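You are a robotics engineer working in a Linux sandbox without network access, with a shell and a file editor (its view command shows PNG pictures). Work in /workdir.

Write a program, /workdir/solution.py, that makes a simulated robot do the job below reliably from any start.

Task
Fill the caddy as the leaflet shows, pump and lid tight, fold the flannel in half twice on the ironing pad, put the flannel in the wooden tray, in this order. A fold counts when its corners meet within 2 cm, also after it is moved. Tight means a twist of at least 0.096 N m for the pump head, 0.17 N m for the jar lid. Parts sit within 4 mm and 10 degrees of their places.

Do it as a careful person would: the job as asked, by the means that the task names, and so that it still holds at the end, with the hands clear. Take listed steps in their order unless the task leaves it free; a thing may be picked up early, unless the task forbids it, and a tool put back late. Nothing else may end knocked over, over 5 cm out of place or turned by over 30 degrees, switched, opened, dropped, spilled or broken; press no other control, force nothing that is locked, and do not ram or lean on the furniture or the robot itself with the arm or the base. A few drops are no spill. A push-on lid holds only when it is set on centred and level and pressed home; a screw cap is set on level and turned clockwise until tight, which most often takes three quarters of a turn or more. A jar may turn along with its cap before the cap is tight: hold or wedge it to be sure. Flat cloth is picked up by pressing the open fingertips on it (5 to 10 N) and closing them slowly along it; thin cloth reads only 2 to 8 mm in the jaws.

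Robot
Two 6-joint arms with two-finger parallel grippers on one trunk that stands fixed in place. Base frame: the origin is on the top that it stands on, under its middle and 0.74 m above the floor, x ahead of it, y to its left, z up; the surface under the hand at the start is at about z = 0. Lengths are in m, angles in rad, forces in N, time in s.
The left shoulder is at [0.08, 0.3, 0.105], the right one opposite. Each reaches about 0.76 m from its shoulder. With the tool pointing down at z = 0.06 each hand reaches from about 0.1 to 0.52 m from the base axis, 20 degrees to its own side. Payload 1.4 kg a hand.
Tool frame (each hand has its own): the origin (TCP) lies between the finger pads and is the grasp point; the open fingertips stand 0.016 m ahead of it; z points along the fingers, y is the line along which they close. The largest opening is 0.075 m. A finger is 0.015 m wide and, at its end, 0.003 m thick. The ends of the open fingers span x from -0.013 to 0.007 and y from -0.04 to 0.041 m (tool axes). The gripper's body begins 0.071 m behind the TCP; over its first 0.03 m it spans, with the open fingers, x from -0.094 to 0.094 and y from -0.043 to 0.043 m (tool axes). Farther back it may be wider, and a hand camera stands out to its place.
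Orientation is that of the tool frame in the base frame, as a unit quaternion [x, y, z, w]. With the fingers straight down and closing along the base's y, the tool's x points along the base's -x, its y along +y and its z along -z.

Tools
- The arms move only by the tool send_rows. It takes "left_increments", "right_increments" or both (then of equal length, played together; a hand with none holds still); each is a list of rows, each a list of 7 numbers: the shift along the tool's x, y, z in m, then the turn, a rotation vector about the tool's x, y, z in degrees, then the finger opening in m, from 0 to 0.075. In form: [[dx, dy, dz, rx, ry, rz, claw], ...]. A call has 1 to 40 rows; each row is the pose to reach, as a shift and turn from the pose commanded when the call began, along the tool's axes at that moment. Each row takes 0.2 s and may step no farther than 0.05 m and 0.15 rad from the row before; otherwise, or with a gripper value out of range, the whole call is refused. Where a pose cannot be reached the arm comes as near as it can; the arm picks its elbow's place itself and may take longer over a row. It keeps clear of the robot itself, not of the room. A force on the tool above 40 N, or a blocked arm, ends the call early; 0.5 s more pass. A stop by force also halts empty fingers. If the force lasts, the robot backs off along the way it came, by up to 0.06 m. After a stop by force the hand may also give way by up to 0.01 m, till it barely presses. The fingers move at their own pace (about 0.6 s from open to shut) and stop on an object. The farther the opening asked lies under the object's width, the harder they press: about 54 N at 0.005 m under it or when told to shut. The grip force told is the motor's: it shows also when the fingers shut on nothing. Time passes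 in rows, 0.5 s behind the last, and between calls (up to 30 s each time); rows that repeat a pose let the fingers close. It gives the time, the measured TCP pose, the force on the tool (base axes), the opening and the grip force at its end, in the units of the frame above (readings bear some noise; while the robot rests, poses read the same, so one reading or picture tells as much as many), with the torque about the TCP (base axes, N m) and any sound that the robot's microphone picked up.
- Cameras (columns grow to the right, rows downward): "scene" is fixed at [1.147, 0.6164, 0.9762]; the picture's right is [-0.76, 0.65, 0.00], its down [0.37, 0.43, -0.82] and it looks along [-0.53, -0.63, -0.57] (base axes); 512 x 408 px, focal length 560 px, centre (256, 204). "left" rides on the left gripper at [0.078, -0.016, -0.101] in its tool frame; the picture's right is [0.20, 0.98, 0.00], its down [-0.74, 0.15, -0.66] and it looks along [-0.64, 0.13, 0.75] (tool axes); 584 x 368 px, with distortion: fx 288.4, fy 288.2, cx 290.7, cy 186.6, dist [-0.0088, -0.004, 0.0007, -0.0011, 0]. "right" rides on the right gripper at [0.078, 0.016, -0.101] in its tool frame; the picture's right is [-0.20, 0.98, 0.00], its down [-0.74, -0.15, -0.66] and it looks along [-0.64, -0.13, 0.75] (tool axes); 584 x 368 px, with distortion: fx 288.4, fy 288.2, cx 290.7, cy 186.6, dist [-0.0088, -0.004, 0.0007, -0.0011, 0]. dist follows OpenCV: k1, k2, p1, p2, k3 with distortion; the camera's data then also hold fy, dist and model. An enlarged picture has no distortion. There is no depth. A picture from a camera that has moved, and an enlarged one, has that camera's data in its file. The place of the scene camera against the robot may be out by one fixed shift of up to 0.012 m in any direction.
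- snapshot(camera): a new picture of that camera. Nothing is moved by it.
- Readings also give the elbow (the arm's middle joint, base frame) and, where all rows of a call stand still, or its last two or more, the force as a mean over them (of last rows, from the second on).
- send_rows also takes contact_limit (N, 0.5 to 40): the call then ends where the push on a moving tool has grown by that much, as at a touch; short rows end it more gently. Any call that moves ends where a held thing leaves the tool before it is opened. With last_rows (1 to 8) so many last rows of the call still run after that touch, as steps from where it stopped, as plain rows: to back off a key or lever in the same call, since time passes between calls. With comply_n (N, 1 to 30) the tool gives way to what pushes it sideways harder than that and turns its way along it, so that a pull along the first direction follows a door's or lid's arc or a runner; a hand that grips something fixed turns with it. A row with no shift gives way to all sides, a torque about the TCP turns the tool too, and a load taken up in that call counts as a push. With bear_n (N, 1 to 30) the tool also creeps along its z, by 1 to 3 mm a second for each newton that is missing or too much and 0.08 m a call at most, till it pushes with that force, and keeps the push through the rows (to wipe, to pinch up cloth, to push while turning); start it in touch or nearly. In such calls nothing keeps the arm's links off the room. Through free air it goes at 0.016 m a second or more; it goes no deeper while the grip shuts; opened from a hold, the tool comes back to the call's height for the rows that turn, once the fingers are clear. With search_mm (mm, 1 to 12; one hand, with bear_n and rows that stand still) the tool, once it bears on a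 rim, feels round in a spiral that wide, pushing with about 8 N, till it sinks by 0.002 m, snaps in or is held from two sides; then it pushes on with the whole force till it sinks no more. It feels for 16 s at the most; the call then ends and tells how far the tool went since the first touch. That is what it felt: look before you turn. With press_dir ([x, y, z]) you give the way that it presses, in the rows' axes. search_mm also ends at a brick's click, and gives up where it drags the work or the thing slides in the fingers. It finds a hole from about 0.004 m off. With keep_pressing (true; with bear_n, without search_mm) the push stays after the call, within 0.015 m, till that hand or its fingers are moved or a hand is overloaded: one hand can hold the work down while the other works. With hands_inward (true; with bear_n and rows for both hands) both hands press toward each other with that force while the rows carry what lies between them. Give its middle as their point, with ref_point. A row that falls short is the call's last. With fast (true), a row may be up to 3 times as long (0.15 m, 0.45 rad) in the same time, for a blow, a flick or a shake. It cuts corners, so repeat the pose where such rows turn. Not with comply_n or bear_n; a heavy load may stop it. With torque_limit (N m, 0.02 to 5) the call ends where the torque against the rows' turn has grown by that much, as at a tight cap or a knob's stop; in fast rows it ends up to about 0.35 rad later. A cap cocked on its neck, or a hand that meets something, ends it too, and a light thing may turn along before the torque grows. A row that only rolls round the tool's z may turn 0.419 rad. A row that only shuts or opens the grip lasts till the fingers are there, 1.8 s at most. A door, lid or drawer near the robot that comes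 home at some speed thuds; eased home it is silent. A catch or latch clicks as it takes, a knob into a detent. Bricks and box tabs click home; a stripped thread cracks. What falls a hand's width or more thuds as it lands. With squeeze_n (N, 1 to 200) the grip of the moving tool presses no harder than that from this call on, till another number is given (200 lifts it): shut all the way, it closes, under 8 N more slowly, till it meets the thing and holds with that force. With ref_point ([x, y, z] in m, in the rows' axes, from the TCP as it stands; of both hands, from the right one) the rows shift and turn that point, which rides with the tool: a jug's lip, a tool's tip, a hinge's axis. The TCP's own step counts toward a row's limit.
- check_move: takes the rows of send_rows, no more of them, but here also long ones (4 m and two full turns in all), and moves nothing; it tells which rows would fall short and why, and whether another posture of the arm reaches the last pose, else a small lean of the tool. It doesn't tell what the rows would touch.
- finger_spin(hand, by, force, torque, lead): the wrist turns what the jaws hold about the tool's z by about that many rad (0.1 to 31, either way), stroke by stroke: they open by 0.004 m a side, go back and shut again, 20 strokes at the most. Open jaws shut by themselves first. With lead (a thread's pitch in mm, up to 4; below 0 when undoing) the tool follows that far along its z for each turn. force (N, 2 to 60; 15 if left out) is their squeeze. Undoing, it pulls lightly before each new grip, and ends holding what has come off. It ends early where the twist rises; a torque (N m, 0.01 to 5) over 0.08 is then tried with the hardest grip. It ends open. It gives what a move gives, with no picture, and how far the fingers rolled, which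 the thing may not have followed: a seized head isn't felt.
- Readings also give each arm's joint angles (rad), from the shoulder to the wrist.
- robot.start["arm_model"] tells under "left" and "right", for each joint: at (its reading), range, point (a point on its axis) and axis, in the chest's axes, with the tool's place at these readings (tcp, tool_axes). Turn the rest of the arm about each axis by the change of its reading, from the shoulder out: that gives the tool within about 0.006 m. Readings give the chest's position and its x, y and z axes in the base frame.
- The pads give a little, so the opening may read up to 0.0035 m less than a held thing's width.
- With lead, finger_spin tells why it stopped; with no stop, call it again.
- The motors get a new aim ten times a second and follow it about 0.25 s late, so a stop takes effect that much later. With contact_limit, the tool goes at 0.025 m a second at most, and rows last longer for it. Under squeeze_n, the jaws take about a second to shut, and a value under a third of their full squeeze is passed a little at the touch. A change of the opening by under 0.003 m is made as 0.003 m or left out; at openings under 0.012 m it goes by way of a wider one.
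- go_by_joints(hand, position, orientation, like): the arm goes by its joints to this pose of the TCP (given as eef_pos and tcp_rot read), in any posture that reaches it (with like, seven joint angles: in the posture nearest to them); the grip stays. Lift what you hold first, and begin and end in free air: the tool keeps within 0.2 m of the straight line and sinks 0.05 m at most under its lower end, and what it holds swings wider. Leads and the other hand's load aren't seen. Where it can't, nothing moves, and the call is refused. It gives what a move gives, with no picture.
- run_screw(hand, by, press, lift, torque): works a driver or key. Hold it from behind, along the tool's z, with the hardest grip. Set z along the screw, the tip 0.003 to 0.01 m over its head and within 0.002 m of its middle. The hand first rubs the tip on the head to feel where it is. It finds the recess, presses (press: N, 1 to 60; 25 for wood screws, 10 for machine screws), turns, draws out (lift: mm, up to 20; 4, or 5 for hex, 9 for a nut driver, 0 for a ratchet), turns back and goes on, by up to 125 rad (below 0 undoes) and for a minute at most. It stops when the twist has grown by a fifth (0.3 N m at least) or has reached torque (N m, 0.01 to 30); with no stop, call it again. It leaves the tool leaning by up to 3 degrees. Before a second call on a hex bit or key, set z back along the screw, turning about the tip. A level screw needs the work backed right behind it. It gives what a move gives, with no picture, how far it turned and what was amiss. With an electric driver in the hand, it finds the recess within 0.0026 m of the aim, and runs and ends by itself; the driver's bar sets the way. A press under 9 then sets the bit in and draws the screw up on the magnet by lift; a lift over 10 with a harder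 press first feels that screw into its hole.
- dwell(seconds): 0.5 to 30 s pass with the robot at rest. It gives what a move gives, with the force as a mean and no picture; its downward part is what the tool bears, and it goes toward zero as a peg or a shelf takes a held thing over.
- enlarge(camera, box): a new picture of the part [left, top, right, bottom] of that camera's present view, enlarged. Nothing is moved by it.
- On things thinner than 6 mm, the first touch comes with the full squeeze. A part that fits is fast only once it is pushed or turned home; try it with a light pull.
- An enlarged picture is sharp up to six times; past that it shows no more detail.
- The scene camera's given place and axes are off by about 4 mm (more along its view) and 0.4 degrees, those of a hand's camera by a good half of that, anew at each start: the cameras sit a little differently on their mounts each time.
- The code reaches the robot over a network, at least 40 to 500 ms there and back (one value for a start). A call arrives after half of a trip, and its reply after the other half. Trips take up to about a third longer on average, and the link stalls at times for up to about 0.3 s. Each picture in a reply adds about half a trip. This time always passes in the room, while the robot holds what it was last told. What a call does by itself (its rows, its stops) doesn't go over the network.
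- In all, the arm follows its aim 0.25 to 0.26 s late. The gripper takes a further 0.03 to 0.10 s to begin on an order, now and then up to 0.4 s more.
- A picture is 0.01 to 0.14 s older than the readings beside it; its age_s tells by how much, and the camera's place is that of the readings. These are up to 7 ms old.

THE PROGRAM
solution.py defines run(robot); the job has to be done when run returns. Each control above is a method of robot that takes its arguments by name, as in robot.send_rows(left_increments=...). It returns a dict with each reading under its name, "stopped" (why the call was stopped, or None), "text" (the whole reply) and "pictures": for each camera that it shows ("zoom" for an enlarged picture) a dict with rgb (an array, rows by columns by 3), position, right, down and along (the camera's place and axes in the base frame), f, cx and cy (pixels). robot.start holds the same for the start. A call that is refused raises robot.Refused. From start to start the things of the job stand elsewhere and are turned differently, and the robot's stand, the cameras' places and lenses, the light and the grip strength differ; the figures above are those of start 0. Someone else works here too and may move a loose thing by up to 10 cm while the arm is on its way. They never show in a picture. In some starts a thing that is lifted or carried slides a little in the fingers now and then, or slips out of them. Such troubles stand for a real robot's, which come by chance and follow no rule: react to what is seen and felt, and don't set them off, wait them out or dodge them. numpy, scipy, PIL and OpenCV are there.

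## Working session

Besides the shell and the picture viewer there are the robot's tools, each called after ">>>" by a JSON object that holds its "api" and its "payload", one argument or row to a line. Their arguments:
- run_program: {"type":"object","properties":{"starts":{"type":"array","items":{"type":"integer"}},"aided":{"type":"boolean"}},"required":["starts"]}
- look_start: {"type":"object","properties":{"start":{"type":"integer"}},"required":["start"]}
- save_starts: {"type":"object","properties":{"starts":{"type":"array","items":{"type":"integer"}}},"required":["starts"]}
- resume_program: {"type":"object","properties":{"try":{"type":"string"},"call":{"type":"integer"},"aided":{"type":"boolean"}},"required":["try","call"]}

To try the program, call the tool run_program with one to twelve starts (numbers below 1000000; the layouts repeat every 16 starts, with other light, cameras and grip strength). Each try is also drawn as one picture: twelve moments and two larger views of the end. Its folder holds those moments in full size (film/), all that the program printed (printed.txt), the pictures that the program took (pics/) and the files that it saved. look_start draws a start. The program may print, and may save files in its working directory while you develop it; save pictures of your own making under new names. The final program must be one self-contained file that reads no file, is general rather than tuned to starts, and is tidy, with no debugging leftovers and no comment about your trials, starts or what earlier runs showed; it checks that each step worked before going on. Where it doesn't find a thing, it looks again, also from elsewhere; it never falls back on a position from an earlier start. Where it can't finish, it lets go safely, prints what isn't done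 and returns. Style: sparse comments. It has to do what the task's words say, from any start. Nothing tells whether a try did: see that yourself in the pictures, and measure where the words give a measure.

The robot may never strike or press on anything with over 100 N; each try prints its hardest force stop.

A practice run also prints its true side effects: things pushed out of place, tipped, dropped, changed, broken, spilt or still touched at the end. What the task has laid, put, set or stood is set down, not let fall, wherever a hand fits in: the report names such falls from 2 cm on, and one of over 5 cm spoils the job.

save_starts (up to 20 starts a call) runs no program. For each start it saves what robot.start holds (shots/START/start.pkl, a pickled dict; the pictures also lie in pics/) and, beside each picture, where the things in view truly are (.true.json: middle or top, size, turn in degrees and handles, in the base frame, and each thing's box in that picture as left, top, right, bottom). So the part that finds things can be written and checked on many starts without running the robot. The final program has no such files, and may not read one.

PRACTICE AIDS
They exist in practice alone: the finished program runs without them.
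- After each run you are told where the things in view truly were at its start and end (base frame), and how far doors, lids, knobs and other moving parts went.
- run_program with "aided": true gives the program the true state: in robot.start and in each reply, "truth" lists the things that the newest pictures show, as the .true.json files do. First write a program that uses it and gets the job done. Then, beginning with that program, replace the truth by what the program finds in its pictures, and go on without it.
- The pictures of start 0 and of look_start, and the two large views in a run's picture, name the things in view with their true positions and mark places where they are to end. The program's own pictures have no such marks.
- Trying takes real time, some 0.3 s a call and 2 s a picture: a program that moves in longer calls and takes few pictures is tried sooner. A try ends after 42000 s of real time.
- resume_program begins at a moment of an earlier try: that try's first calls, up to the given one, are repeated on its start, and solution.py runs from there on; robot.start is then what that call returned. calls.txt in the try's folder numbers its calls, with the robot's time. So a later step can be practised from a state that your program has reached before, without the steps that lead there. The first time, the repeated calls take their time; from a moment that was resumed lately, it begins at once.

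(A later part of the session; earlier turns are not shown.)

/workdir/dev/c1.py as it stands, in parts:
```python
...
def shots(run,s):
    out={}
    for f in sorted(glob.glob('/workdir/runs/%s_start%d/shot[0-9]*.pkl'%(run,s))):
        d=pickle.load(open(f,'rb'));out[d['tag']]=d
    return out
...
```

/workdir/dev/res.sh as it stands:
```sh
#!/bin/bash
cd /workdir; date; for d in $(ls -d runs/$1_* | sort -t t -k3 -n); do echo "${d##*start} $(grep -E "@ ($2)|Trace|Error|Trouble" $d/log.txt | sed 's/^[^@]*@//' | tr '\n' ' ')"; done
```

>>> {"api": "run_program", "payload": {
  "starts": [80,81,82,83,84,85,86,87,88,89,90,91],
  "aided": true
}}

```text
start 80: the program ran to its end; ended at 180 s after 128 calls; force stops 0; side effects: none; picture: runs/040_start80/film.png
truly, at the start (base frame, m): dispenser bottle middle [0.331, -0.718, 0.049], turned 115.0 degrees; hand cream jar middle [0.336, -0.536, 0.021], turned 95.0 degrees; tealight holder middle [0.423, -0.653, 0.017], turned 89.0 degrees; red tealight middle [0.422, -0.572, 0.008], turned 62.0 degrees; amber glass shade middle [0.423, -0.491, 0.028], turned 89.0 degrees; soap dish middle [0.496, -0.669, 0.008], turned -173.0 degrees; slatted soap rest middle [0.335, -0.472, 0.008], turned 90.0 degrees; honey soap middle [0.495, -0.511, 0.011], turned 171.0 degrees; pump head middle [0.351, -0.62, 0.051], turned 95.0 degrees; jar lid middle [0.415, -0.771, 0.007], turned 91.0 degrees; flannel middle [0.324, -0.249, 0.025], its own corners [[0.48, -0.384, 0.026], [0.459, -0.103, 0.027], [0.176, -0.119, 0.025], [0.197, -0.4, 0.025]], 100% lying open; ironing pad top [0.325, -0.25, 0.022], turned 92.0 degrees; wooden tray top [0.231, 0.061, 0.005], turned 82.0 degrees; bamboo caddy middle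 [0.23, -0.615, 0.009], turned 90.0 degrees; caddy leaflet middle [0.059, -0.654, 0.133], turned 90.0 degrees; pump block middle [0.344, -0.621, 0.027], turned 95.0 degrees
truly, at the end (base frame, m): dispenser bottle middle [0.331, -0.718, 0.049], turned 115.0 degrees; hand cream jar middle [0.336, -0.536, 0.021], turned 95.0 degrees; tealight holder middle [0.423, -0.653, 0.017], turned 89.0 degrees; red tealight middle [0.422, -0.572, 0.008], turned 62.0 degrees; amber glass shade middle [0.423, -0.491, 0.028], turned 89.0 degrees; soap dish middle [0.496, -0.669, 0.008], turned -173.0 degrees; slatted soap rest middle [0.335, -0.472, 0.008], turned 90.0 degrees; honey soap middle [0.495, -0.511, 0.011], turned 171.0 degrees; pump head middle [0.351, -0.62, 0.051], turned 95.0 degrees; jar lid middle [0.415, -0.771, 0.007], turned 91.0 degrees; flannel middle [0.217, 0.09, 0.021], its own corners [[0.177, 0.172, 0.021], [0.189, 0.17, 0.017], [0.184, 0.17, 0.008], [0.177, 0.168, 0.029]], 26% lying open; ironing pad top [0.325, -0.25, 0.022], turned 92.0 degrees; wooden tray top [0.226, 0.065, 0.005], turned 82.0 degrees; ironing pad middle [0.325, -0.25, 0.011], turned 92.0 degrees; wooden tray middle [0.226, 0.065, 0.015], turned 82.0 degrees; bamboo caddy middle [0.23, -0.615, 0.009], turned 90.0 degrees

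start 81: the program ran to its end; ended at 198 s after 131 calls; force stops 0; side effects: none; picture: runs/040_start81/film.png
truly, at the start (base frame, m): dispenser bottle middle [0.283, -0.778, 0.049], turned 113.0 degrees; hand cream jar middle [0.275, -0.604, 0.021], turned 82.0 degrees; tealight holder middle [0.37, -0.695, 0.017], turned 90.0 degrees; red tealight middle [0.434, -0.636, 0.008], turned 73.0 degrees; amber glass shade middle [0.367, -0.556, 0.028], turned 75.0 degrees; soap dish middle [0.455, -0.785, 0.008], turned 179.0 degrees; slatted soap rest middle [0.285, -0.522, 0.008], turned 90.0 degrees; honey soap middle [0.448, -0.557, 0.011], turned -158.0 degrees; pump head middle [0.301, -0.697, 0.051], turned 98.0 degrees; jar lid middle [0.382, -0.774, 0.007], turned 91.0 degrees; flannel middle [0.297, -0.3, 0.025], its own corners [[0.462, -0.425, 0.026], [0.424, -0.146, 0.027], [0.142, -0.18, 0.025], [0.181, -0.459, 0.025]], 100% lying open; ironing pad top [0.299, -0.301, 0.022], turned 95.0 degrees; wooden tray top [0.23, 0.028, 0.005], turned 89.0 degrees; bamboo caddy middle [0.18, -0.665, 0.009], turned 90.0 degrees; caddy leaflet middle [-0.06, -0.607, 0.133], turned 81.0 degrees; pump block middle [0.295, -0.698, 0.027], turned 98.0 degrees
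truly, at the end (base frame, m): dispenser bottle middle [0.283, -0.778, 0.049], turned 113.0 degrees; hand cream jar middle [0.275, -0.604, 0.021], turned 82.0 degrees; tealight holder middle [0.37, -0.695, 0.017], turned 90.0 degrees; red tealight middle [0.434, -0.636, 0.008], turned 73.0 degrees; amber glass shade middle [0.367, -0.556, 0.028], turned 75.0 degrees; soap dish middle [0.455, -0.785, 0.008], turned 179.0 degrees; slatted soap rest middle [0.285, -0.522, 0.008], turned 90.0 degrees; honey soap middle [0.448, -0.557, 0.011], turned -158.0 degrees; pump head middle [0.301, -0.697, 0.051], turned 98.0 degrees; jar lid middle [0.382, -0.774, 0.007], turned 91.0 degrees; flannel middle [0.212, 0.058, 0.023], its own corners [[0.154, 0.128, 0.041], [0.16, 0.128, 0.035], [0.189, 0.128, 0.008], [0.153, 0.112, 0.051]], 26% lying open; ironing pad top [0.299, -0.301, 0.022], turned 95.0 degrees; wooden tray top [0.23, 0.028, 0.005], turned 89.0 degrees; ironing pad middle [0.299, -0.301, 0.011], turned 95.0 degrees; wooden tray middle [0.23, 0.028, 0.015], turned 89.0 degrees; bamboo caddy middle [0.18, -0.665, 0.009], turned 90.0 degrees

start 82: the program ran to its end; ended at 208 s after 148 calls; force stops 0; side effects: none; picture: runs/040_start82/film.png
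truly, at the start (base frame, m): dispenser bottle middle [0.325, -0.729, 0.049], turned 102.0 degrees; hand cream jar middle [0.349, -0.558, 0.021], turned 85.0 degrees; tealight holder middle [0.42, -0.645, 0.017], turned 90.0 degrees; red tealight middle [0.42, -0.585, 0.008], turned 90.0 degrees; amber glass shade middle [0.433, -0.519, 0.028], turned 72.0 degrees; soap dish middle [0.504, -0.678, 0.008], turned 171.0 degrees; slatted soap rest middle [0.344, -0.487, 0.008], turned 85.0 degrees; honey soap middle [0.51, -0.549, 0.011], turned -178.0 degrees; pump head middle [0.345, -0.637, 0.051], turned 105.0 degrees; jar lid middle [0.416, -0.758, 0.007], turned 69.0 degrees; flannel middle [0.319, -0.263, 0.025], its own corners [[0.473, -0.4, 0.026], [0.458, -0.119, 0.027], [0.174, -0.13, 0.025], [0.19, -0.411, 0.025]], 100% lying open; ironing pad top [0.321, -0.264, 0.022], turned 91.0 degrees; wooden tray top [0.23, 0.053, 0.005], turned 79.0 degrees; bamboo caddy middle [0.23, -0.615, 0.009], turned 90.0 degrees; pump block middle [0.339, -0.638, 0.027], turned 105.0 degrees; caddy leaflet middle [-0.012, -0.643, 0.133], turned 91.0 degrees
truly, at the end (base frame, m): dispenser bottle middle [0.325, -0.729, 0.049], turned 102.0 degrees; hand cream jar middle [0.349, -0.558, 0.021], turned 85.0 degrees; tealight holder middle [0.42, -0.645, 0.017], turned 90.0 degrees; red tealight middle [0.42, -0.585, 0.008], turned 90.0 degrees; amber glass shade middle [0.433, -0.519, 0.028], turned 72.0 degrees; soap dish middle [0.504, -0.678, 0.008], turned 171.0 degrees; slatted soap rest middle [0.344, -0.487, 0.008], turned 85.0 degrees; honey soap middle [0.51, -0.549, 0.011], turned -178.0 degrees; pump head middle [0.345, -0.637, 0.051], turned 105.0 degrees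; jar lid middle [0.416, -0.758, 0.007], turned 69.0 degrees; flannel middle [0.204, 0.085, 0.022], its own corners [[0.151, 0.161, 0.029], [0.159, 0.158, 0.009], [0.159, 0.133, 0.011], [0.154, 0.156, 0.042]], 25% lying open; ironing pad top [0.321, -0.264, 0.022], turned 91.0 degrees; wooden tray top [0.23, 0.053, 0.005], turned 79.0 degrees; ironing pad middle [0.321, -0.264, 0.011], turned 91.0 degrees; wooden tray middle [0.23, 0.053, 0.015], turned 79.0 degrees; bamboo caddy middle [0.23, -0.615, 0.009], turned 90.0 degrees

start 83: the program ran to its end; ended at 226 s after 131 calls; force stops 0; side effects: none; picture: runs/040_start83/film.png
truly, at the start (base frame, m): dispenser bottle middle [0.351, -0.719, 0.049], turned 86.0 degrees; hand cream jar middle [0.326, -0.539, 0.021], turned 94.0 degrees; tealight holder middle [0.42, -0.645, 0.017], turned 90.0 degrees; red tealight middle [0.42, -0.585, 0.008], turned 90.0 degrees; amber glass shade middle [0.429, -0.517, 0.028], turned 86.0 degrees; soap dish middle [0.497, -0.669, 0.008], turned 178.0 degrees; slatted soap rest middle [0.345, -0.467, 0.008], turned 88.0 degrees; honey soap middle [0.505, -0.552, 0.011], turned 168.0 degrees; pump head middle [0.342, -0.618, 0.051], turned 81.0 degrees; jar lid middle [0.448, -0.753, 0.007], turned 89.0 degrees; flannel middle [0.293, -0.262, 0.025], its own corners [[0.444, -0.402, 0.026], [0.434, -0.121, 0.027], [0.15, -0.127, 0.025], [0.16, -0.408, 0.025]], 100% lying open; ironing pad top [0.294, -0.263, 0.022], turned 90.0 degrees; wooden tray top [0.255, 0.064, 0.005], turned 81.0 degrees; bamboo caddy middle [0.23, -0.615, 0.009], turned 90.0 degrees; pump block middle [0.336, -0.617, 0.027], turned 81.0 degrees; caddy leaflet middle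 [-0.015, -0.64, 0.133], turned 81.0 degrees
truly, at the end (base frame, m): dispenser bottle middle [0.351, -0.719, 0.049], turned 86.0 degrees; hand cream jar middle [0.326, -0.539, 0.021], turned 94.0 degrees; tealight holder middle [0.42, -0.645, 0.017], turned 90.0 degrees; red tealight middle [0.42, -0.585, 0.008], turned 90.0 degrees; amber glass shade middle [0.429, -0.517, 0.028], turned 86.0 degrees; soap dish middle [0.497, -0.669, 0.008], turned 178.0 degrees; slatted soap rest middle [0.345, -0.467, 0.008], turned 88.0 degrees; honey soap middle [0.505, -0.552, 0.011], turned 168.0 degrees; pump head middle [0.342, -0.618, 0.051], turned 81.0 degrees; jar lid middle [0.448, -0.753, 0.007], turned 89.0 degrees; flannel middle [0.234, 0.085, 0.022], its own corners [[0.204, 0.175, 0.033], [0.197, 0.165, 0.019], [0.189, 0.155, 0.008], [0.192, 0.162, 0.031]], 27% lying open; ironing pad top [0.294, -0.263, 0.022], turned 90.0 degrees; wooden tray top [0.255, 0.064, 0.005], turned 81.0 degrees; ironing pad middle [0.294, -0.263, 0.011], turned 90.0 degrees; wooden tray middle [0.255, 0.064, 0.015], turned 81.0 degrees; bamboo caddy middle [0.23, -0.615, 0.009], turned 90.0 degrees

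start 84: the program ran to its end; ended at 226 s after 129 calls; force stops 0; side effects: none; picture: runs/040_start84/film.png
truly, at the start (base frame, m): dispenser bottle middle [0.33, -0.739, 0.049], turned 98.0 degrees; hand cream jar middle [0.321, -0.55, 0.021], turned 84.0 degrees; tealight holder middle [0.414, -0.646, 0.017], turned 94.0 degrees; red tealight middle [0.411, -0.562, 0.008], turned 96.0 degrees; amber glass shade middle [0.42, -0.48, 0.028], turned 79.0 degrees; soap dish middle [0.501, -0.695, 0.008], turned 161.0 degrees; slatted soap rest middle [0.335, -0.472, 0.008], turned 90.0 degrees; honey soap middle [0.505, -0.492, 0.011], turned -162.0 degrees; pump head middle [0.339, -0.631, 0.051], turned 87.0 degrees; jar lid middle [0.413, -0.769, 0.007], turned 82.0 degrees; flannel middle [0.31, -0.254, 0.025], its own corners [[0.457, -0.399, 0.026], [0.455, -0.118, 0.027], [0.172, -0.114, 0.025], [0.173, -0.396, 0.025]], 100% lying open; ironing pad top [0.311, -0.255, 0.022], turned 88.0 degrees; wooden tray top [0.363, 0.072, 0.005], turned 78.0 degrees; bamboo caddy middle [0.23, -0.615, 0.009], turned 90.0 degrees; caddy leaflet middle [0.022, -0.671, 0.133], turned 99.0 degrees; pump block middle [0.333, -0.63, 0.027], turned 87.0 degrees
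truly, at the end (base frame, m): dispenser bottle middle [0.33, -0.739, 0.049], turned 98.0 degrees; hand cream jar middle [0.321, -0.55, 0.021], turned 84.0 degrees; tealight holder middle [0.414, -0.646, 0.017], turned 94.0 degrees; red tealight middle [0.411, -0.562, 0.008], turned 96.0 degrees; amber glass shade middle [0.42, -0.48, 0.028], turned 79.0 degrees; soap dish middle [0.501, -0.695, 0.008], turned 161.0 degrees; slatted soap rest middle [0.335, -0.472, 0.008], turned 90.0 degrees; honey soap middle [0.505, -0.492, 0.011], turned -162.0 degrees; pump head middle [0.339, -0.631, 0.051], turned 87.0 degrees; jar lid middle [0.413, -0.769, 0.007], turned 82.0 degrees; flannel middle [0.344, 0.104, 0.02], its own corners [[0.308, 0.185, 0.026], [0.31, 0.185, 0.02], [0.308, 0.185, 0.008], [0.308, 0.183, 0.031]], 25% lying open; ironing pad top [0.311, -0.255, 0.022], turned 88.0 degrees; wooden tray top [0.363, 0.072, 0.005], turned 78.0 degrees; ironing pad middle [0.311, -0.255, 0.011], turned 88.0 degrees; wooden tray middle [0.363, 0.072, 0.015], turned 78.0 degrees; bamboo caddy middle [0.23, -0.615, 0.009], turned 90.0 degrees

start 85: the program ran to its end; ended at 26 s after 18 calls; force stops 0; side effects: none; picture: runs/040_start85/film.png
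truly, at the start (base frame, m): dispenser bottle middle [0.344, -0.704, 0.049], turned 110.0 degrees; hand cream jar middle [0.33, -0.542, 0.021], turned 86.0 degrees; tealight holder middle [0.422, -0.648, 0.017], turned 89.0 degrees; red tealight middle [0.437, -0.567, 0.008], turned 52.0 degrees; amber glass shade middle [0.429, -0.47, 0.028], turned 73.0 degrees; soap dish middle [0.502, -0.695, 0.008], turned -170.0 degrees; slatted soap rest middle [0.338, -0.457, 0.008], turned 84.0 degrees; honey soap middle [0.513, -0.497, 0.011], turned 167.0 degrees; pump head middle [0.348, -0.619, 0.051], turned 93.0 degrees; jar lid middle [0.423, -0.746, 0.007], turned 97.0 degrees; flannel middle [0.309, -0.246, 0.025], its own corners [[0.465, -0.381, 0.026], [0.446, -0.101, 0.027], [0.162, -0.115, 0.025], [0.181, -0.396, 0.025]], 100% lying open; ironing pad top [0.31, -0.247, 0.022], turned 91.0 degrees; bamboo caddy middle [0.23, -0.615, 0.009], turned 90.0 degrees; pump block middle [0.342, -0.619, 0.027], turned 93.0 degrees; caddy leaflet middle [0.002, -0.656, 0.133], turned 100.0 degrees; wooden tray middle [0.295, 0.084, 0.015], turned 77.0 degrees
truly, at the end (base frame, m): dispenser bottle middle [0.344, -0.704, 0.049], turned 110.0 degrees; hand cream jar middle [0.33, -0.542, 0.021], turned 86.0 degrees; tealight holder middle [0.422, -0.648, 0.017], turned 89.0 degrees; red tealight middle [0.437, -0.567, 0.008], turned 52.0 degrees; amber glass shade middle [0.429, -0.47, 0.028], turned 73.0 degrees; soap dish middle [0.502, -0.695, 0.008], turned -170.0 degrees; slatted soap rest middle [0.338, -0.457, 0.008], turned 84.0 degrees; honey soap middle [0.513, -0.497, 0.011], turned 167.0 degrees; pump head middle [0.348, -0.619, 0.051], turned 93.0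 degrees; jar lid middle [0.423, -0.746, 0.007], turned 97.0 degrees; flannel middle [0.309, -0.246, 0.025], its own corners [[0.465, -0.381, 0.026], [0.446, -0.101, 0.027], [0.162, -0.115, 0.025], [0.181, -0.396, 0.025]], 100% lying open; ironing pad top [0.31, -0.247, 0.022], turned 91.0 degrees; pump block middle [0.342, -0.619, 0.027], turned 93.0 degrees; bamboo caddy middle [0.23, -0.615, 0.009], turned 90.0 degrees; wooden tray middle [0.295, 0.084, 0.015], turned 77.0 degrees; caddy leaflet middle [0.002, -0.656, 0.133], turned 100.0 degrees
name for name in SHAPES if name not in world.things))
<run_path>.Trouble: not found: tray

start 86: the program ran to its end; ended at 182 s after 133 calls; force stops 0; side effects: none; picture: runs/040_start86/film.png
truly, at the start (base frame, m): dispenser bottle middle [0.325, -0.703, 0.049], turned 98.0 degrees; hand cream jar middle [0.335, -0.545, 0.021], turned 90.0 degrees; tealight holder middle [0.416, -0.648, 0.017], turned 94.0 degrees; red tealight middle [0.46, -0.57, 0.008], turned 87.0 degrees; amber glass shade middle [0.431, -0.503, 0.028], turned 94.0 degrees; soap dish middle [0.505, -0.705, 0.008], turned -176.0 degrees; slatted soap rest middle [0.351, -0.48, 0.008], turned 89.0 degrees; honey soap middle [0.505, -0.487, 0.011], turned -163.0 degrees; pump head middle [0.327, -0.621, 0.051], turned 89.0 degrees; jar lid middle [0.415, -0.758, 0.007], turned 102.0 degrees; flannel middle [0.305, -0.259, 0.025], its own corners [[0.457, -0.4, 0.026], [0.447, -0.119, 0.027], [0.163, -0.124, 0.025], [0.173, -0.405, 0.025]], 100% lying open; ironing pad top [0.307, -0.261, 0.022], turned 90.0 degrees; wooden tray top [0.304, 0.09, 0.005], turned 118.0 degrees; bamboo caddy middle [0.23, -0.615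, 0.009], turned 90.0 degrees; pump block middle [0.321, -0.621, 0.027], turned 89.0 degrees; caddy leaflet middle [0.065, -0.688, 0.133], turned 89.0 degrees
truly, at the end (base frame, m): dispenser bottle middle [0.325, -0.703, 0.049], turned 98.0 degrees; hand cream jar middle [0.335, -0.545, 0.021], turned 90.0 degrees; tealight holder middle [0.416, -0.648, 0.017], turned 94.0 degrees; red tealight middle [0.46, -0.57, 0.008], turned 87.0 degrees; amber glass shade middle [0.431, -0.503, 0.028], turned 94.0 degrees; soap dish middle [0.505, -0.705, 0.008], turned -176.0 degrees; slatted soap rest middle [0.351, -0.48, 0.008], turned 89.0 degrees; honey soap middle [0.505, -0.487, 0.011], turned -163.0 degrees; pump head middle [0.327, -0.621, 0.051], turned 89.0 degrees; jar lid middle [0.415, -0.758, 0.007], turned 102.0 degrees; flannel middle [0.267, 0.1, 0.02], its own corners [[0.175, 0.135, 0.019], [0.183, 0.138, 0.016], [0.187, 0.138, 0.008], [0.183, 0.119, 0.03]], 27% lying open; ironing pad top [0.307, -0.261, 0.022], turned 90.0 degrees; wooden tray top [0.303, 0.091, 0.005], turned 118.0 degrees; ironing pad middle [0.307, -0.261, 0.011], turned 90.0 degrees; wooden tray middle [0.303, 0.091, 0.015], turned 118.0 degrees; bamboo caddy middle [0.23, -0.615, 0.009], turned 90.0 degrees

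start 87: the program ran to its end; ended at 234 s after 133 calls; force stops 0; side effects: none; picture: runs/040_start87/film.png
truly, at the start (base frame, m): dispenser bottle middle [0.333, -0.716, 0.049], turned 86.0 degrees; hand cream jar middle [0.352, -0.552, 0.021], turned 91.0 degrees; tealight holder middle [0.409, -0.647, 0.017], turned 85.0 degrees; red tealight middle [0.414, -0.581, 0.008], turned 95.0 degrees; amber glass shade middle [0.431, -0.51, 0.028], turned 100.0 degrees; soap dish middle [0.496, -0.726, 0.008], turned 179.0 degrees; slatted soap rest middle [0.351, -0.488, 0.008], turned 92.0 degrees; honey soap middle [0.514, -0.53, 0.011], turned 173.0 degrees; pump head middle [0.327, -0.627, 0.051], turned 90.0 degrees; jar lid middle [0.41, -0.717, 0.007], turned 90.0 degrees; flannel middle [0.294, -0.261, 0.025], its own corners [[0.449, -0.398, 0.026], [0.432, -0.117, 0.027], [0.149, -0.129, 0.025], [0.165, -0.41, 0.025]], 100% lying open; ironing pad top [0.295, -0.262, 0.022], turned 91.0 degrees; wooden tray top [0.348, 0.072, 0.005], turned 123.0 degrees; bamboo caddy middle [0.23, -0.615, 0.009], turned 90.0 degrees; pump block middle [0.321, -0.627, 0.027], turned 90.0 degrees; caddy leaflet middle [0.011, -0.652, 0.133], turned 90.0 degrees
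truly, at the end (base frame, m): dispenser bottle middle [0.333, -0.716, 0.049], turned 86.0 degrees; hand cream jar middle [0.352, -0.552, 0.021], turned 91.0 degrees; tealight holder middle [0.409, -0.647, 0.017], turned 85.0 degrees; red tealight middle [0.414, -0.581, 0.008], turned 95.0 degrees; amber glass shade middle [0.431, -0.51, 0.028], turned 100.0 degrees; soap dish middle [0.496, -0.726, 0.008], turned 179.0 degrees; slatted soap rest middle [0.351, -0.488, 0.008], turned 92.0 degrees; honey soap middle [0.514, -0.53, 0.011], turned 173.0 degrees; pump head middle [0.327, -0.627, 0.051], turned 90.0 degrees; jar lid middle [0.41, -0.717, 0.007], turned 90.0 degrees; flannel middle [0.302, 0.081, 0.018], its own corners [[0.213, 0.103, 0.029], [0.214, 0.104, 0.023], [0.213, 0.095, 0.008], [0.219, 0.103, 0.033]], 27% lying open; ironing pad top [0.295, -0.262, 0.022], turned 91.0 degrees; wooden tray top [0.345, 0.071, 0.005], turned 123.0 degrees; ironing pad middle [0.295, -0.262, 0.011], turned 91.0 degrees; wooden tray middle [0.345, 0.071, 0.015], turned 123.0 degrees; bamboo caddy middle [0.23, -0.615, 0.009], turned 90.0 degrees

start 88: the program ran to its end; ended at 187 s after 132 calls; force stops 0; side effects: wr face cloth is still touched; picture: runs/040_start88/film.png
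truly, at the start (base frame, m): dispenser bottle middle [0.334, -0.735, 0.049], turned 72.0 degrees; hand cream jar middle [0.324, -0.549, 0.021], turned 89.0 degrees; tealight holder middle [0.42, -0.645, 0.017], turned 90.0 degrees; red tealight middle [0.389, -0.557, 0.008], turned 92.0 degrees; amber glass shade middle [0.503, -0.478, 0.028], turned 102.0 degrees; soap dish middle [0.5, -0.672, 0.008], turned -174.0 degrees; slatted soap rest middle [0.368, -0.467, 0.008], turned 83.0 degrees; honey soap middle [0.499, -0.572, 0.011], turned 177.0 degrees; pump head middle [0.338, -0.639, 0.051], turned 97.0 degrees; jar lid middle [0.447, -0.761, 0.007], turned 76.0 degrees; flannel middle [0.331, -0.259, 0.025], its own corners [[0.482, -0.399, 0.026], [0.472, -0.118, 0.027], [0.188, -0.123, 0.025], [0.198, -0.405, 0.025]], 100% lying open; ironing pad top [0.332, -0.26, 0.022], turned 90.0 degrees; wooden tray top [0.367, 0.056, 0.005], turned 73.0 degrees; bamboo caddy middle [0.23, -0.615, 0.009], turned 90.0 degrees; caddy leaflet middle [0.011, -0.67, 0.133], turned 95.0 degrees; pump block middle [0.332, -0.639, 0.027], turned 97.0 degrees
truly, at the end (base frame, m): dispenser bottle middle [0.334, -0.735, 0.049], turned 72.0 degrees; hand cream jar middle [0.324, -0.549, 0.021], turned 89.0 degrees; tealight holder middle [0.42, -0.645, 0.017], turned 90.0 degrees; red tealight middle [0.389, -0.557, 0.008], turned 92.0 degrees; amber glass shade middle [0.503, -0.478, 0.028], turned 102.0 degrees; soap dish middle [0.5, -0.672, 0.008], turned -174.0 degrees; slatted soap rest middle [0.368, -0.467, 0.008], turned 83.0 degrees; honey soap middle [0.499, -0.572, 0.011], turned 177.0 degrees; pump head middle [0.338, -0.639, 0.051], turned 97.0 degrees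; jar lid middle [0.447, -0.761, 0.007], turned 76.0 degrees; flannel middle [0.36, 0.098, 0.021], its own corners [[0.33, 0.17, 0.019], [0.328, 0.171, 0.013], [0.318, 0.174, 0.008], [0.331, 0.165, 0.061]], 24% lying open; ironing pad top [0.332, -0.26, 0.022], turned 90.0 degrees; wooden tray top [0.371, 0.055, 0.005], turned 73.0 degrees; wooden tray middle [0.371, 0.055, 0.015], turned 73.0 degrees; ironing pad middle [0.332, -0.26, 0.011], turned 90.0 degrees; bamboo caddy middle [0.23, -0.615, 0.009], turned 90.0 degrees
run_path>.Trouble: a move was refused: row 23 steps farther than a row can; nothing moved

start 89: the program ran to its end; ended at 190 s after 129 calls; force stops 0; side effects: none; picture: runs/040_start89/film.png
truly, at the start (base frame, m): dispenser bottle middle [0.281, -0.802, 0.049], turned 83.0 degrees; hand cream jar middle [0.271, -0.609, 0.021], turned 88.0 degrees; tealight holder middle [0.365, -0.698, 0.017], turned 89.0 degrees; red tealight middle [0.369, -0.622, 0.008], turned 78.0 degrees; amber glass shade middle [0.383, -0.537, 0.028], turned 81.0 degrees; soap dish middle [0.45, -0.766, 0.008], turned 173.0 degrees; slatted soap rest middle [0.281, -0.537, 0.008], turned 84.0 degrees; honey soap middle [0.441, -0.649, 0.011], turned 157.0 degrees; pump head middle [0.292, -0.682, 0.051], turned 92.0 degrees; jar lid middle [0.369, -0.805, 0.007], turned 70.0 degrees; flannel middle [0.312, -0.304, 0.025], its own corners [[0.474, -0.432, 0.026], [0.442, -0.153, 0.027], [0.159, -0.181, 0.025], [0.191, -0.46, 0.025]], 100% lying open; ironing pad top [0.313, -0.305, 0.022], turned 94.0 degrees; wooden tray top [0.19, 0.039, 0.005], turned 94.0 degrees; bamboo caddy middle [0.18, -0.665, 0.009], turned 90.0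 degrees; caddy leaflet middle [-0.083, -0.624, 0.133], turned 91.0 degrees; pump block middle [0.285, -0.682, 0.027], turned 92.0 degrees
truly, at the end (base frame, m): dispenser bottle middle [0.281, -0.802, 0.049], turned 83.0 degrees; hand cream jar middle [0.271, -0.609, 0.021], turned 88.0 degrees; tealight holder middle [0.365, -0.698, 0.017], turned 89.0 degrees; red tealight middle [0.369, -0.622, 0.008], turned 78.0 degrees; amber glass shade middle [0.383, -0.537, 0.028], turned 81.0 degrees; soap dish middle [0.45, -0.766, 0.008], turned 173.0 degrees; slatted soap rest middle [0.281, -0.537, 0.008], turned 84.0 degrees; honey soap middle [0.441, -0.649, 0.011], turned 157.0 degrees; pump head middle [0.292, -0.682, 0.051], turned 92.0 degrees; jar lid middle [0.369, -0.805, 0.007], turned 70.0 degrees; flannel middle [0.159, 0.061, 0.017], its own corners [[0.086, 0.127, 0.018], [0.087, 0.131, 0.012], [0.087, 0.11, 0.008], [0.099, 0.124, 0.031]], 27% lying open; ironing pad top [0.313, -0.305, 0.022], turned 94.0 degrees; wooden tray top [0.19, 0.039, 0.005], turned 94.0 degrees; ironing pad middle [0.313, -0.305, 0.011], turned 94.0 degrees; wooden tray middle [0.19, 0.039, 0.015], turned 94.0 degrees; bamboo caddy middle [0.18, -0.665, 0.009], turned 90.0 degrees

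start 90: the program ran to its end; ended at 223 s after 130 calls; force stops 0; side effects: none; picture: runs/040_start90/film.png
truly, at the start (base frame, m): dispenser bottle middle [0.279, -0.804, 0.049], turned 103.0 degrees; hand cream jar middle [0.3, -0.628, 0.021], turned 100.0 degrees; tealight holder middle [0.37, -0.695, 0.017], turned 90.0 degrees; red tealight middle [0.432, -0.601, 0.008], turned 97.0 degrees; amber glass shade middle [0.373, -0.519, 0.028], turned 116.0 degrees; soap dish middle [0.449, -0.786, 0.008], turned -176.0 degrees; slatted soap rest middle [0.285, -0.504, 0.008], turned 93.0 degrees; honey soap middle [0.456, -0.527, 0.011], turned -179.0 degrees; pump head middle [0.29, -0.717, 0.051], turned 106.0 degrees; jar lid middle [0.376, -0.803, 0.007], turned 87.0 degrees; flannel middle [0.322, -0.287, 0.025], its own corners [[0.473, -0.428, 0.026], [0.463, -0.147, 0.027], [0.179, -0.151, 0.025], [0.189, -0.433, 0.025]], 100% lying open; ironing pad top [0.323, -0.288, 0.022], turned 90.0 degrees; wooden tray top [0.339, 0.036, 0.005], turned 94.0 degrees; bamboo caddy middle [0.18, -0.665, 0.009], turned 90.0 degrees; caddy leaflet middle [-0.031, -0.724, 0.133], turned 90.0 degrees; pump block middle [0.284, -0.718, 0.027], turned 106.0 degrees
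truly, at the end (base frame, m): dispenser bottle middle [0.279, -0.804, 0.049], turned 103.0 degrees; hand cream jar middle [0.3, -0.628, 0.021], turned 100.0 degrees; tealight holder middle [0.37, -0.695, 0.017], turned 90.0 degrees; red tealight middle [0.432, -0.601, 0.008], turned 97.0 degrees; amber glass shade middle [0.373, -0.519, 0.028], turned 116.0 degrees; soap dish middle [0.449, -0.786, 0.008], turned -176.0 degrees; slatted soap rest middle [0.285, -0.504, 0.008], turned 93.0 degrees; honey soap middle [0.456, -0.527, 0.011], turned -179.0 degrees; pump head middle [0.29, -0.717, 0.051], turned 106.0 degrees; jar lid middle [0.376, -0.803, 0.007], turned 87.0 degrees; flannel middle [0.315, 0.067, 0.02], its own corners [[0.241, 0.128, 0.022], [0.251, 0.129, 0.017], [0.245, 0.119, 0.008], [0.249, 0.124, 0.033]], 25% lying open; ironing pad top [0.323, -0.288, 0.022], turned 90.0 degrees; wooden tray top [0.339, 0.036, 0.005], turned 94.0 degrees; ironing pad middle [0.323, -0.288, 0.011], turned 90.0 degrees; wooden tray middle [0.339, 0.036, 0.015], turned 94.0 degrees; bamboo caddy middle [0.18, -0.665, 0.009], turned 90.0 degrees

start 91: the program ran to its end; ended at 212 s after 130 calls; force stops 0; side effects: none; picture: runs/040_start91/film.png
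truly, at the start (base frame, m): dispenser bottle middle [0.325, -0.72, 0.049], turned 103.0 degrees; hand cream jar middle [0.332, -0.559, 0.021], turned 92.0 degrees; tealight holder middle [0.42, -0.645, 0.017], turned 90.0 degrees; red tealight middle [0.42, -0.585, 0.008], turned 90.0 degrees; amber glass shade middle [0.428, -0.519, 0.028], turned 86.0 degrees; soap dish middle [0.499, -0.674, 0.008], turned 168.0 degrees; slatted soap rest middle [0.342, -0.484, 0.008], turned 73.0 degrees; honey soap middle [0.509, -0.532, 0.011], turned 176.0 degrees; pump head middle [0.33, -0.64, 0.051], turned 94.0 degrees; jar lid middle [0.413, -0.727, 0.007], turned 91.0 degrees; flannel middle [0.331, -0.239, 0.025], its own corners [[0.479, -0.384, 0.026], [0.476, -0.102, 0.027], [0.192, -0.101, 0.025], [0.195, -0.382, 0.025]], 100% lying open; ironing pad top [0.332, -0.241, 0.022], turned 88.0 degrees; wooden tray top [0.266, 0.085, 0.005], turned 79.0 degrees; bamboo caddy middle [0.23, -0.615, 0.009], turned 90.0 degrees; caddy leaflet middle [0.048, -0.641, 0.133], turned 92.0 degrees; pump block middle [0.324, -0.641, 0.027], turned 94.0 degrees
truly, at the end (base frame, m): dispenser bottle middle [0.325, -0.72, 0.049], turned 103.0 degrees; hand cream jar middle [0.332, -0.559, 0.021], turned 92.0 degrees; tealight holder middle [0.42, -0.645, 0.017], turned 90.0 degrees; red tealight middle [0.42, -0.585, 0.008], turned 90.0 degrees; amber glass shade middle [0.428, -0.519, 0.028], turned 86.0 degrees; soap dish middle [0.499, -0.674, 0.008], turned 168.0 degrees; slatted soap rest middle [0.342, -0.484, 0.008], turned 73.0 degrees; honey soap middle [0.509, -0.532, 0.011], turned 176.0 degrees; pump head middle [0.33, -0.64, 0.051], turned 94.0 degrees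; jar lid middle [0.413, -0.727, 0.007], turned 91.0 degrees; flannel middle [0.244, 0.123, 0.019], its own corners [[0.187, 0.2, 0.018], [0.192, 0.2, 0.012], [0.196, 0.187, 0.008], [0.195, 0.195, 0.033]], 27% lying open; ironing pad top [0.332, -0.241, 0.022], turned 88.0 degrees; wooden tray top [0.266, 0.085, 0.005], turned 79.0 degrees; ironing pad middle [0.332, -0.241, 0.011], turned 88.0 degrees; wooden tray middle [0.266, 0.085, 0.015], turned 79.0 degrees; bamboo caddy middle [0.23, -0.615, 0.009], turned 90.0 degrees
```

```bash
cd /workdir; dev/res.sh 040 'F1|SEC|T0|J|nip l|!!' | sed 's/nip l \[-1[0-9],-[23][0-9]\] w[0-9.]*//' | cut -c1-420; for s in 80 83 86 91; do grep -E '# (J|down)' runs/040_start$s/log.txt | sed 's/^[^#]*#//' | awk '{printf "%s %s | ",$1,$NF}'; echo; done
```

```text
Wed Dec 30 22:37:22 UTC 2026
80    F1 [[3,-16],[-14,-3]]  SEC [[-5,-1],[5,-3],[1,-2],[0,5]] **10**  nip l [3,-8] w9.2  T0 [[-86,52],[-87,58],[-96,50],[-95,40]] [8,18,20,30] **19**  Jv-47 [[-88,69],[-87,71],[-96,67],[-93,64]] [8,17,21,28] **10**  Ju-46 [[-91,68],[-86,70],[-98,66],[-96,62]] [8,17,21,29] **12** 
81    F1 [[1,-14],[-2,-1]]  SEC [[3,-9],[5,-5],[-4,2],[-4,12]] **22**  nip l [0,-10] w8.4  T0 [[-60,79],[-80,50],[-87,48],[-85,38]] [11,30,35,44] **47**  Jv-39 [[-62,88],[-80,85],[-86,83],[-83,69]] [8,37,45,54] **28**  Ju-46 [[-62,88],[-91,82],[-96,81],[-94,65]] [8,35,41,51] **39** 
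82    F1 [[10,-15],[-14,1]]  SEC [[-7,-3],[5,-6],[-5,3],[7,7]] **16**  nip l [-2,-3] w5.5  !! the left hand gets no hold of the flannel  nip l [4,-11] w10.5  T0 [[-51,75],[-47,95],[-61,97],[-54,92]] [18,15,30,47] **24**  Jv-31 [[-64,86],[-53,115],[-67,117],[-59,112]] [11,12,28,48] **31**  Ju-46 [[-63,86],[-61,111],[-68,115],[-66,110]] [11,9,29,42] **29** 
83    F1 [[5,-14],[-9,1]]  SEC [[-4,-4],[4,-2],[0,-3],[0,9]] **13**  nip l [0,-10] w9.9  T0 [[-74,59],[-68,69],[-59,83],[-69,66]] [8,20,32,38] **28**  Jv-47 [[-78,72],[-72,83],[-63,94],[-73,80]] [8,21,31,40] **26**  Ju-38 [[-86,72],[-81,84],[-77,95],[-85,80]] [8,19,33,31] **25** 
84    F1 [[7,-17],[-9,-3]]  SEC [[-6,0],[1,-1],[0,-5],[5,6]] **13**  nip l [-3,-6] w8.7  T0 [[-78,57],[-81,60],[-83,62],[-79,54]] [8,18,24,33] **9**  Jv-39 [[-78,93],[-78,94],[-79,94],[-76,94]] [8,17,23,31] **3**  Ju-38 [[-84,94],[-82,94],[-84,94],[-83,92]] [8,20,26,31] **3** 
85  !! not found: tray [18 25] Traceback (most recent call last):     raise Trouble('not found: ' + ', '.join(name for name in SHAPES if name not in world.things)) <run_path>.Trouble: not found: tray 
86    F1 [[5,-14],[-9,1]]  SEC [[-4,1],[3,0],[0,-7],[2,7]] **14**  nip l [3,-14] w8.9  T0 [[-53,72],[-74,69],[-82,71],[-83,52]] [8,22,25,32] **35**  Jv-47 [[-70,92],[-74,94],[-83,94],[-83,78]] [8,16,20,30] **19**  Ju-30 [[-85,92],[-88,94],[-97,94],[-97,77]] [8,16,19,30] **19** 
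87    F1 [[10,-18],[-11,1]]  SEC [[-8,4],[0,1],[0,-8],[7,4]] **15**  nip l [-4,-8] w9.1  T0 [[-95,54],[-93,64],[-93,65],[-87,58]] [8,18,24,31] **11**  Jv-39 [[-102,79],[-98,88],[-98,88],[-93,85]] [8,18,24,30] **11**  Ju-30 [[-109,78],[-104,86],[-105,86],[-100,83]] [8,23,29,33] **10** 
88    F1 [[6,-15],[-17,0]]  SEC [[-10,2],[3,-2],[2,-4],[5,3]] **15**  nip l [-1,-7] w9.6  T0 [[-112,28],[-107,45],[-106,48],[-103,42]] [8,16,21,31] **22**  Jv-31 [[-115,56],[-105,62],[-102,63],[-93,59]] [8,15,21,69] **22**  !! a move was refused: row 23 steps farther than a row can; nothing moved [131 187] Traceback (most recent call last):     raise Trouble('a move was refused: %s' % error) from None <run_path>.Trou
89    F1 [[15,-19],[-3,-3]]  SEC [[-5,7],[-3,1],[-2,-6],[10,-2]] **17**  nip l [-3,-5] w17.2  T0 [[-98,62],[-96,83],[-98,79],[-85,75]] [8,12,18,31] **21**  Jv-47 [[-101,72],[-100,93],[-102,89],[-88,86]] [8,12,17,31] **21**  Ju-46 [[-102,72],[-102,93],[-103,89],[-90,86]] [8,12,18,31] **21** 
90    F1 [[12,-20],[-7,-9]]  SEC [[-6,7],[-1,-2],[-2,-4],[9,-1]] **17**  nip l [-3,-7] w9.2  T0 [[-81,66],[-76,78],[-85,74],[-78,69]] [8,19,20,34] **13**  Jv-39 [[-90,86],[-85,96],[-94,95],[-86,92]] [8,17,22,33] **11**  Ju-46 [[-91,86],[-85,96],[-95,95],[-87,91]] [8,17,22,33] **12** 
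91    F1 [[15,-17],[-3,-5]]  SEC [[-3,6],[-2,-2],[-5,-4],[9,1]] **15**  nip l [-2,-6] w17.3  T0 [[-81,75],[-90,89],[-94,85],[-83,79]] [8,13,18,31] **17**  Jv-31 [[-89,86],[-95,98],[-100,97],[-90,94]] [8,12,18,34] **16**  Ju-46 [[-89,86],[-95,98],[-100,97],[-91,94]] [8,12,18,33] **16** 
down [0,0,1] | Jv-63(-63) **18** | Jv-55(-56) **14** | Jv-47(-48) **10** | down [1,1,19] | Ju-62(-89) **10** | Ju-54(-53) **11** | Ju-46(-45) **12** | 
down [1,1,0] | Jv-63(-62) **28** | Jv-55(-57) **29** | Jv-47(-48) **27** | down [-1,0,-1] | Ju-62(-62) **27** | Ju-54(-53) **26** | Ju-46(-47) **27** | Ju-38(-39) **25** | 
down [0,0,1] | Jv-63(-63) **19** | Jv-55(-55) **19** | Jv-47(-46) **19** | down [-1,-1,0] | Ju-62(-63) **19** | Ju-54(-54) **19** | Ju-46(-47) **20** | Ju-38(-39) **19** | Ju-30(-32) **20** | 
down [1,0,2] | Jv-63(-62) **17** | Jv-55(-55) **17** | Jv-47(-47) **17** | Jv-39(-40) **17** | Jv-31(-32) **15** | down [0,-1,0] | Ju-62(-61) **16** | Ju-54(-55) **16** | Ju-46(-47) **15** | 
```

```bash
cd /workdir; python - <<'E'
import cv2,numpy as np
rows=[]
for s in (80,81,82,88,89):
    im=cv2.imread(f'runs/040_start{s}/shots.jpg');t=[im[r*286:(r+1)*286,c*358:(c+1)*358] for r in range(im.shape[0]//286) for c in range(4)]
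    t=[x for x in t if x.mean()>5];t=t[-5:] if s!=88 else t[-4:]+[t[-1]*0]
    rows.append(np.hstack([t[0]]+t[2:]))
cv2.imwrite('/tmp/a.jpg',np.vstack(rows))
E
for s in 80 88; do grep 'look#' runs/040_start$s/log.txt | tail -5 | cut -c1-230; done
```

```text
[88 125] look#17 cpu 0.1  cad10 pad10 tra8 lea10 res10 hol9 tea7 jar7 soa10 blo10 sha8 ERR bottle[-6  4  0] jar[-6  4  0] holder[-6  5 -1] tealight[-6  5  0] shade[-6  5 -1] dish[-6  5  0] rest[-6  5  0] soap[-5  5  0] lid[-6  5  
[91 130] look#18 cpu 0.0  pad10 tra9 ERR bottle[-6  4  0] jar[-6  4  0] holder[-6  5 -1] tealight[-6  5  0] shade[-6  5 -1] dish[-6  5  0] rest[-6  5  0] soap[-5  5  0] lid[-6  5  0] caddy[-6  4  0] block[-6  5  0]
[97 140] look#19 cpu 0.4  cad9 pad9 lea10 dis5 res9 hol6 tea7 jar6 sha5 || cad9 pad9 tra10 lea10 bot6 dis7 res10 hol9 tea7 jar8 soa9 blo9 sha7 pum8 lid9 ERR bottle[-6  4  0] jar[-6  4  0] holder[-6  5 -1] tealight[-6  5  0] shade[
[103 144] look#20 cpu 0.2  pad9 tra8 dis7 res9 hol6 tea7 jar8 sha7 || pad10 tra9 ERR bottle[-6  4  0] jar[-6  4  0] holder[-6  5 -1] tealight[-6  5  0] shade[-6  5 -1] dish[-6  5  0] rest[-6  5  0] soap[-5  5  0] lid[-6  5  0] cad
[117 163] look#21 cpu 0.1  pad10 tra9 dis7 soa5 || pad10 tra9 ERR bottle[-6  4  0] jar[-6  4  0] holder[-6  5 -1] tealight[-6  5  0] shade[-6  5 -1] dish[-6  5  0] rest[-6  5  0] soap[-5  5  0] lid[-6  5  0] caddy[-6  4  0] block[
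[86 132] look#17 cpu 0.1  cad9 pad10 tra8 dis8 res10 hol6 tea8 jar7 soa7 sha9 ERR bottle[-3  0  0] tealight[-2  2  0] shade[-1  2 -1]
[89 137] look#18 cpu 0.1  pad10 tra7 sha8 ERR bottle[-3  0  0] tealight[-2  2  0] shade[-1  2 -1]
[95 147] look#19 cpu 0.4  cad10 pad10 lea9 dis7 res9 hol10 tea9 soa5 || cad8 pad9 tra9 lea10 bot8 lid8 dis8 res8 hol8 tea8 jar9 soa10 blo8 sha9 pum7 ERR bottle[-3  0  0] shade[-1  2 -1]
[101 152] look#20 cpu 0.2  pad8 tra8 dis7 res9 hol5 tea5 soa5 sha6 || pad10 tra8 ERR bottle[-3  0  0] shade[-1  2 -1]
[119 173] look#21 cpu 0.1  pad9 tra9 sha9 || pad10 tra9 ERR bottle[-3  0  0] shade[-2  2 -1]
```

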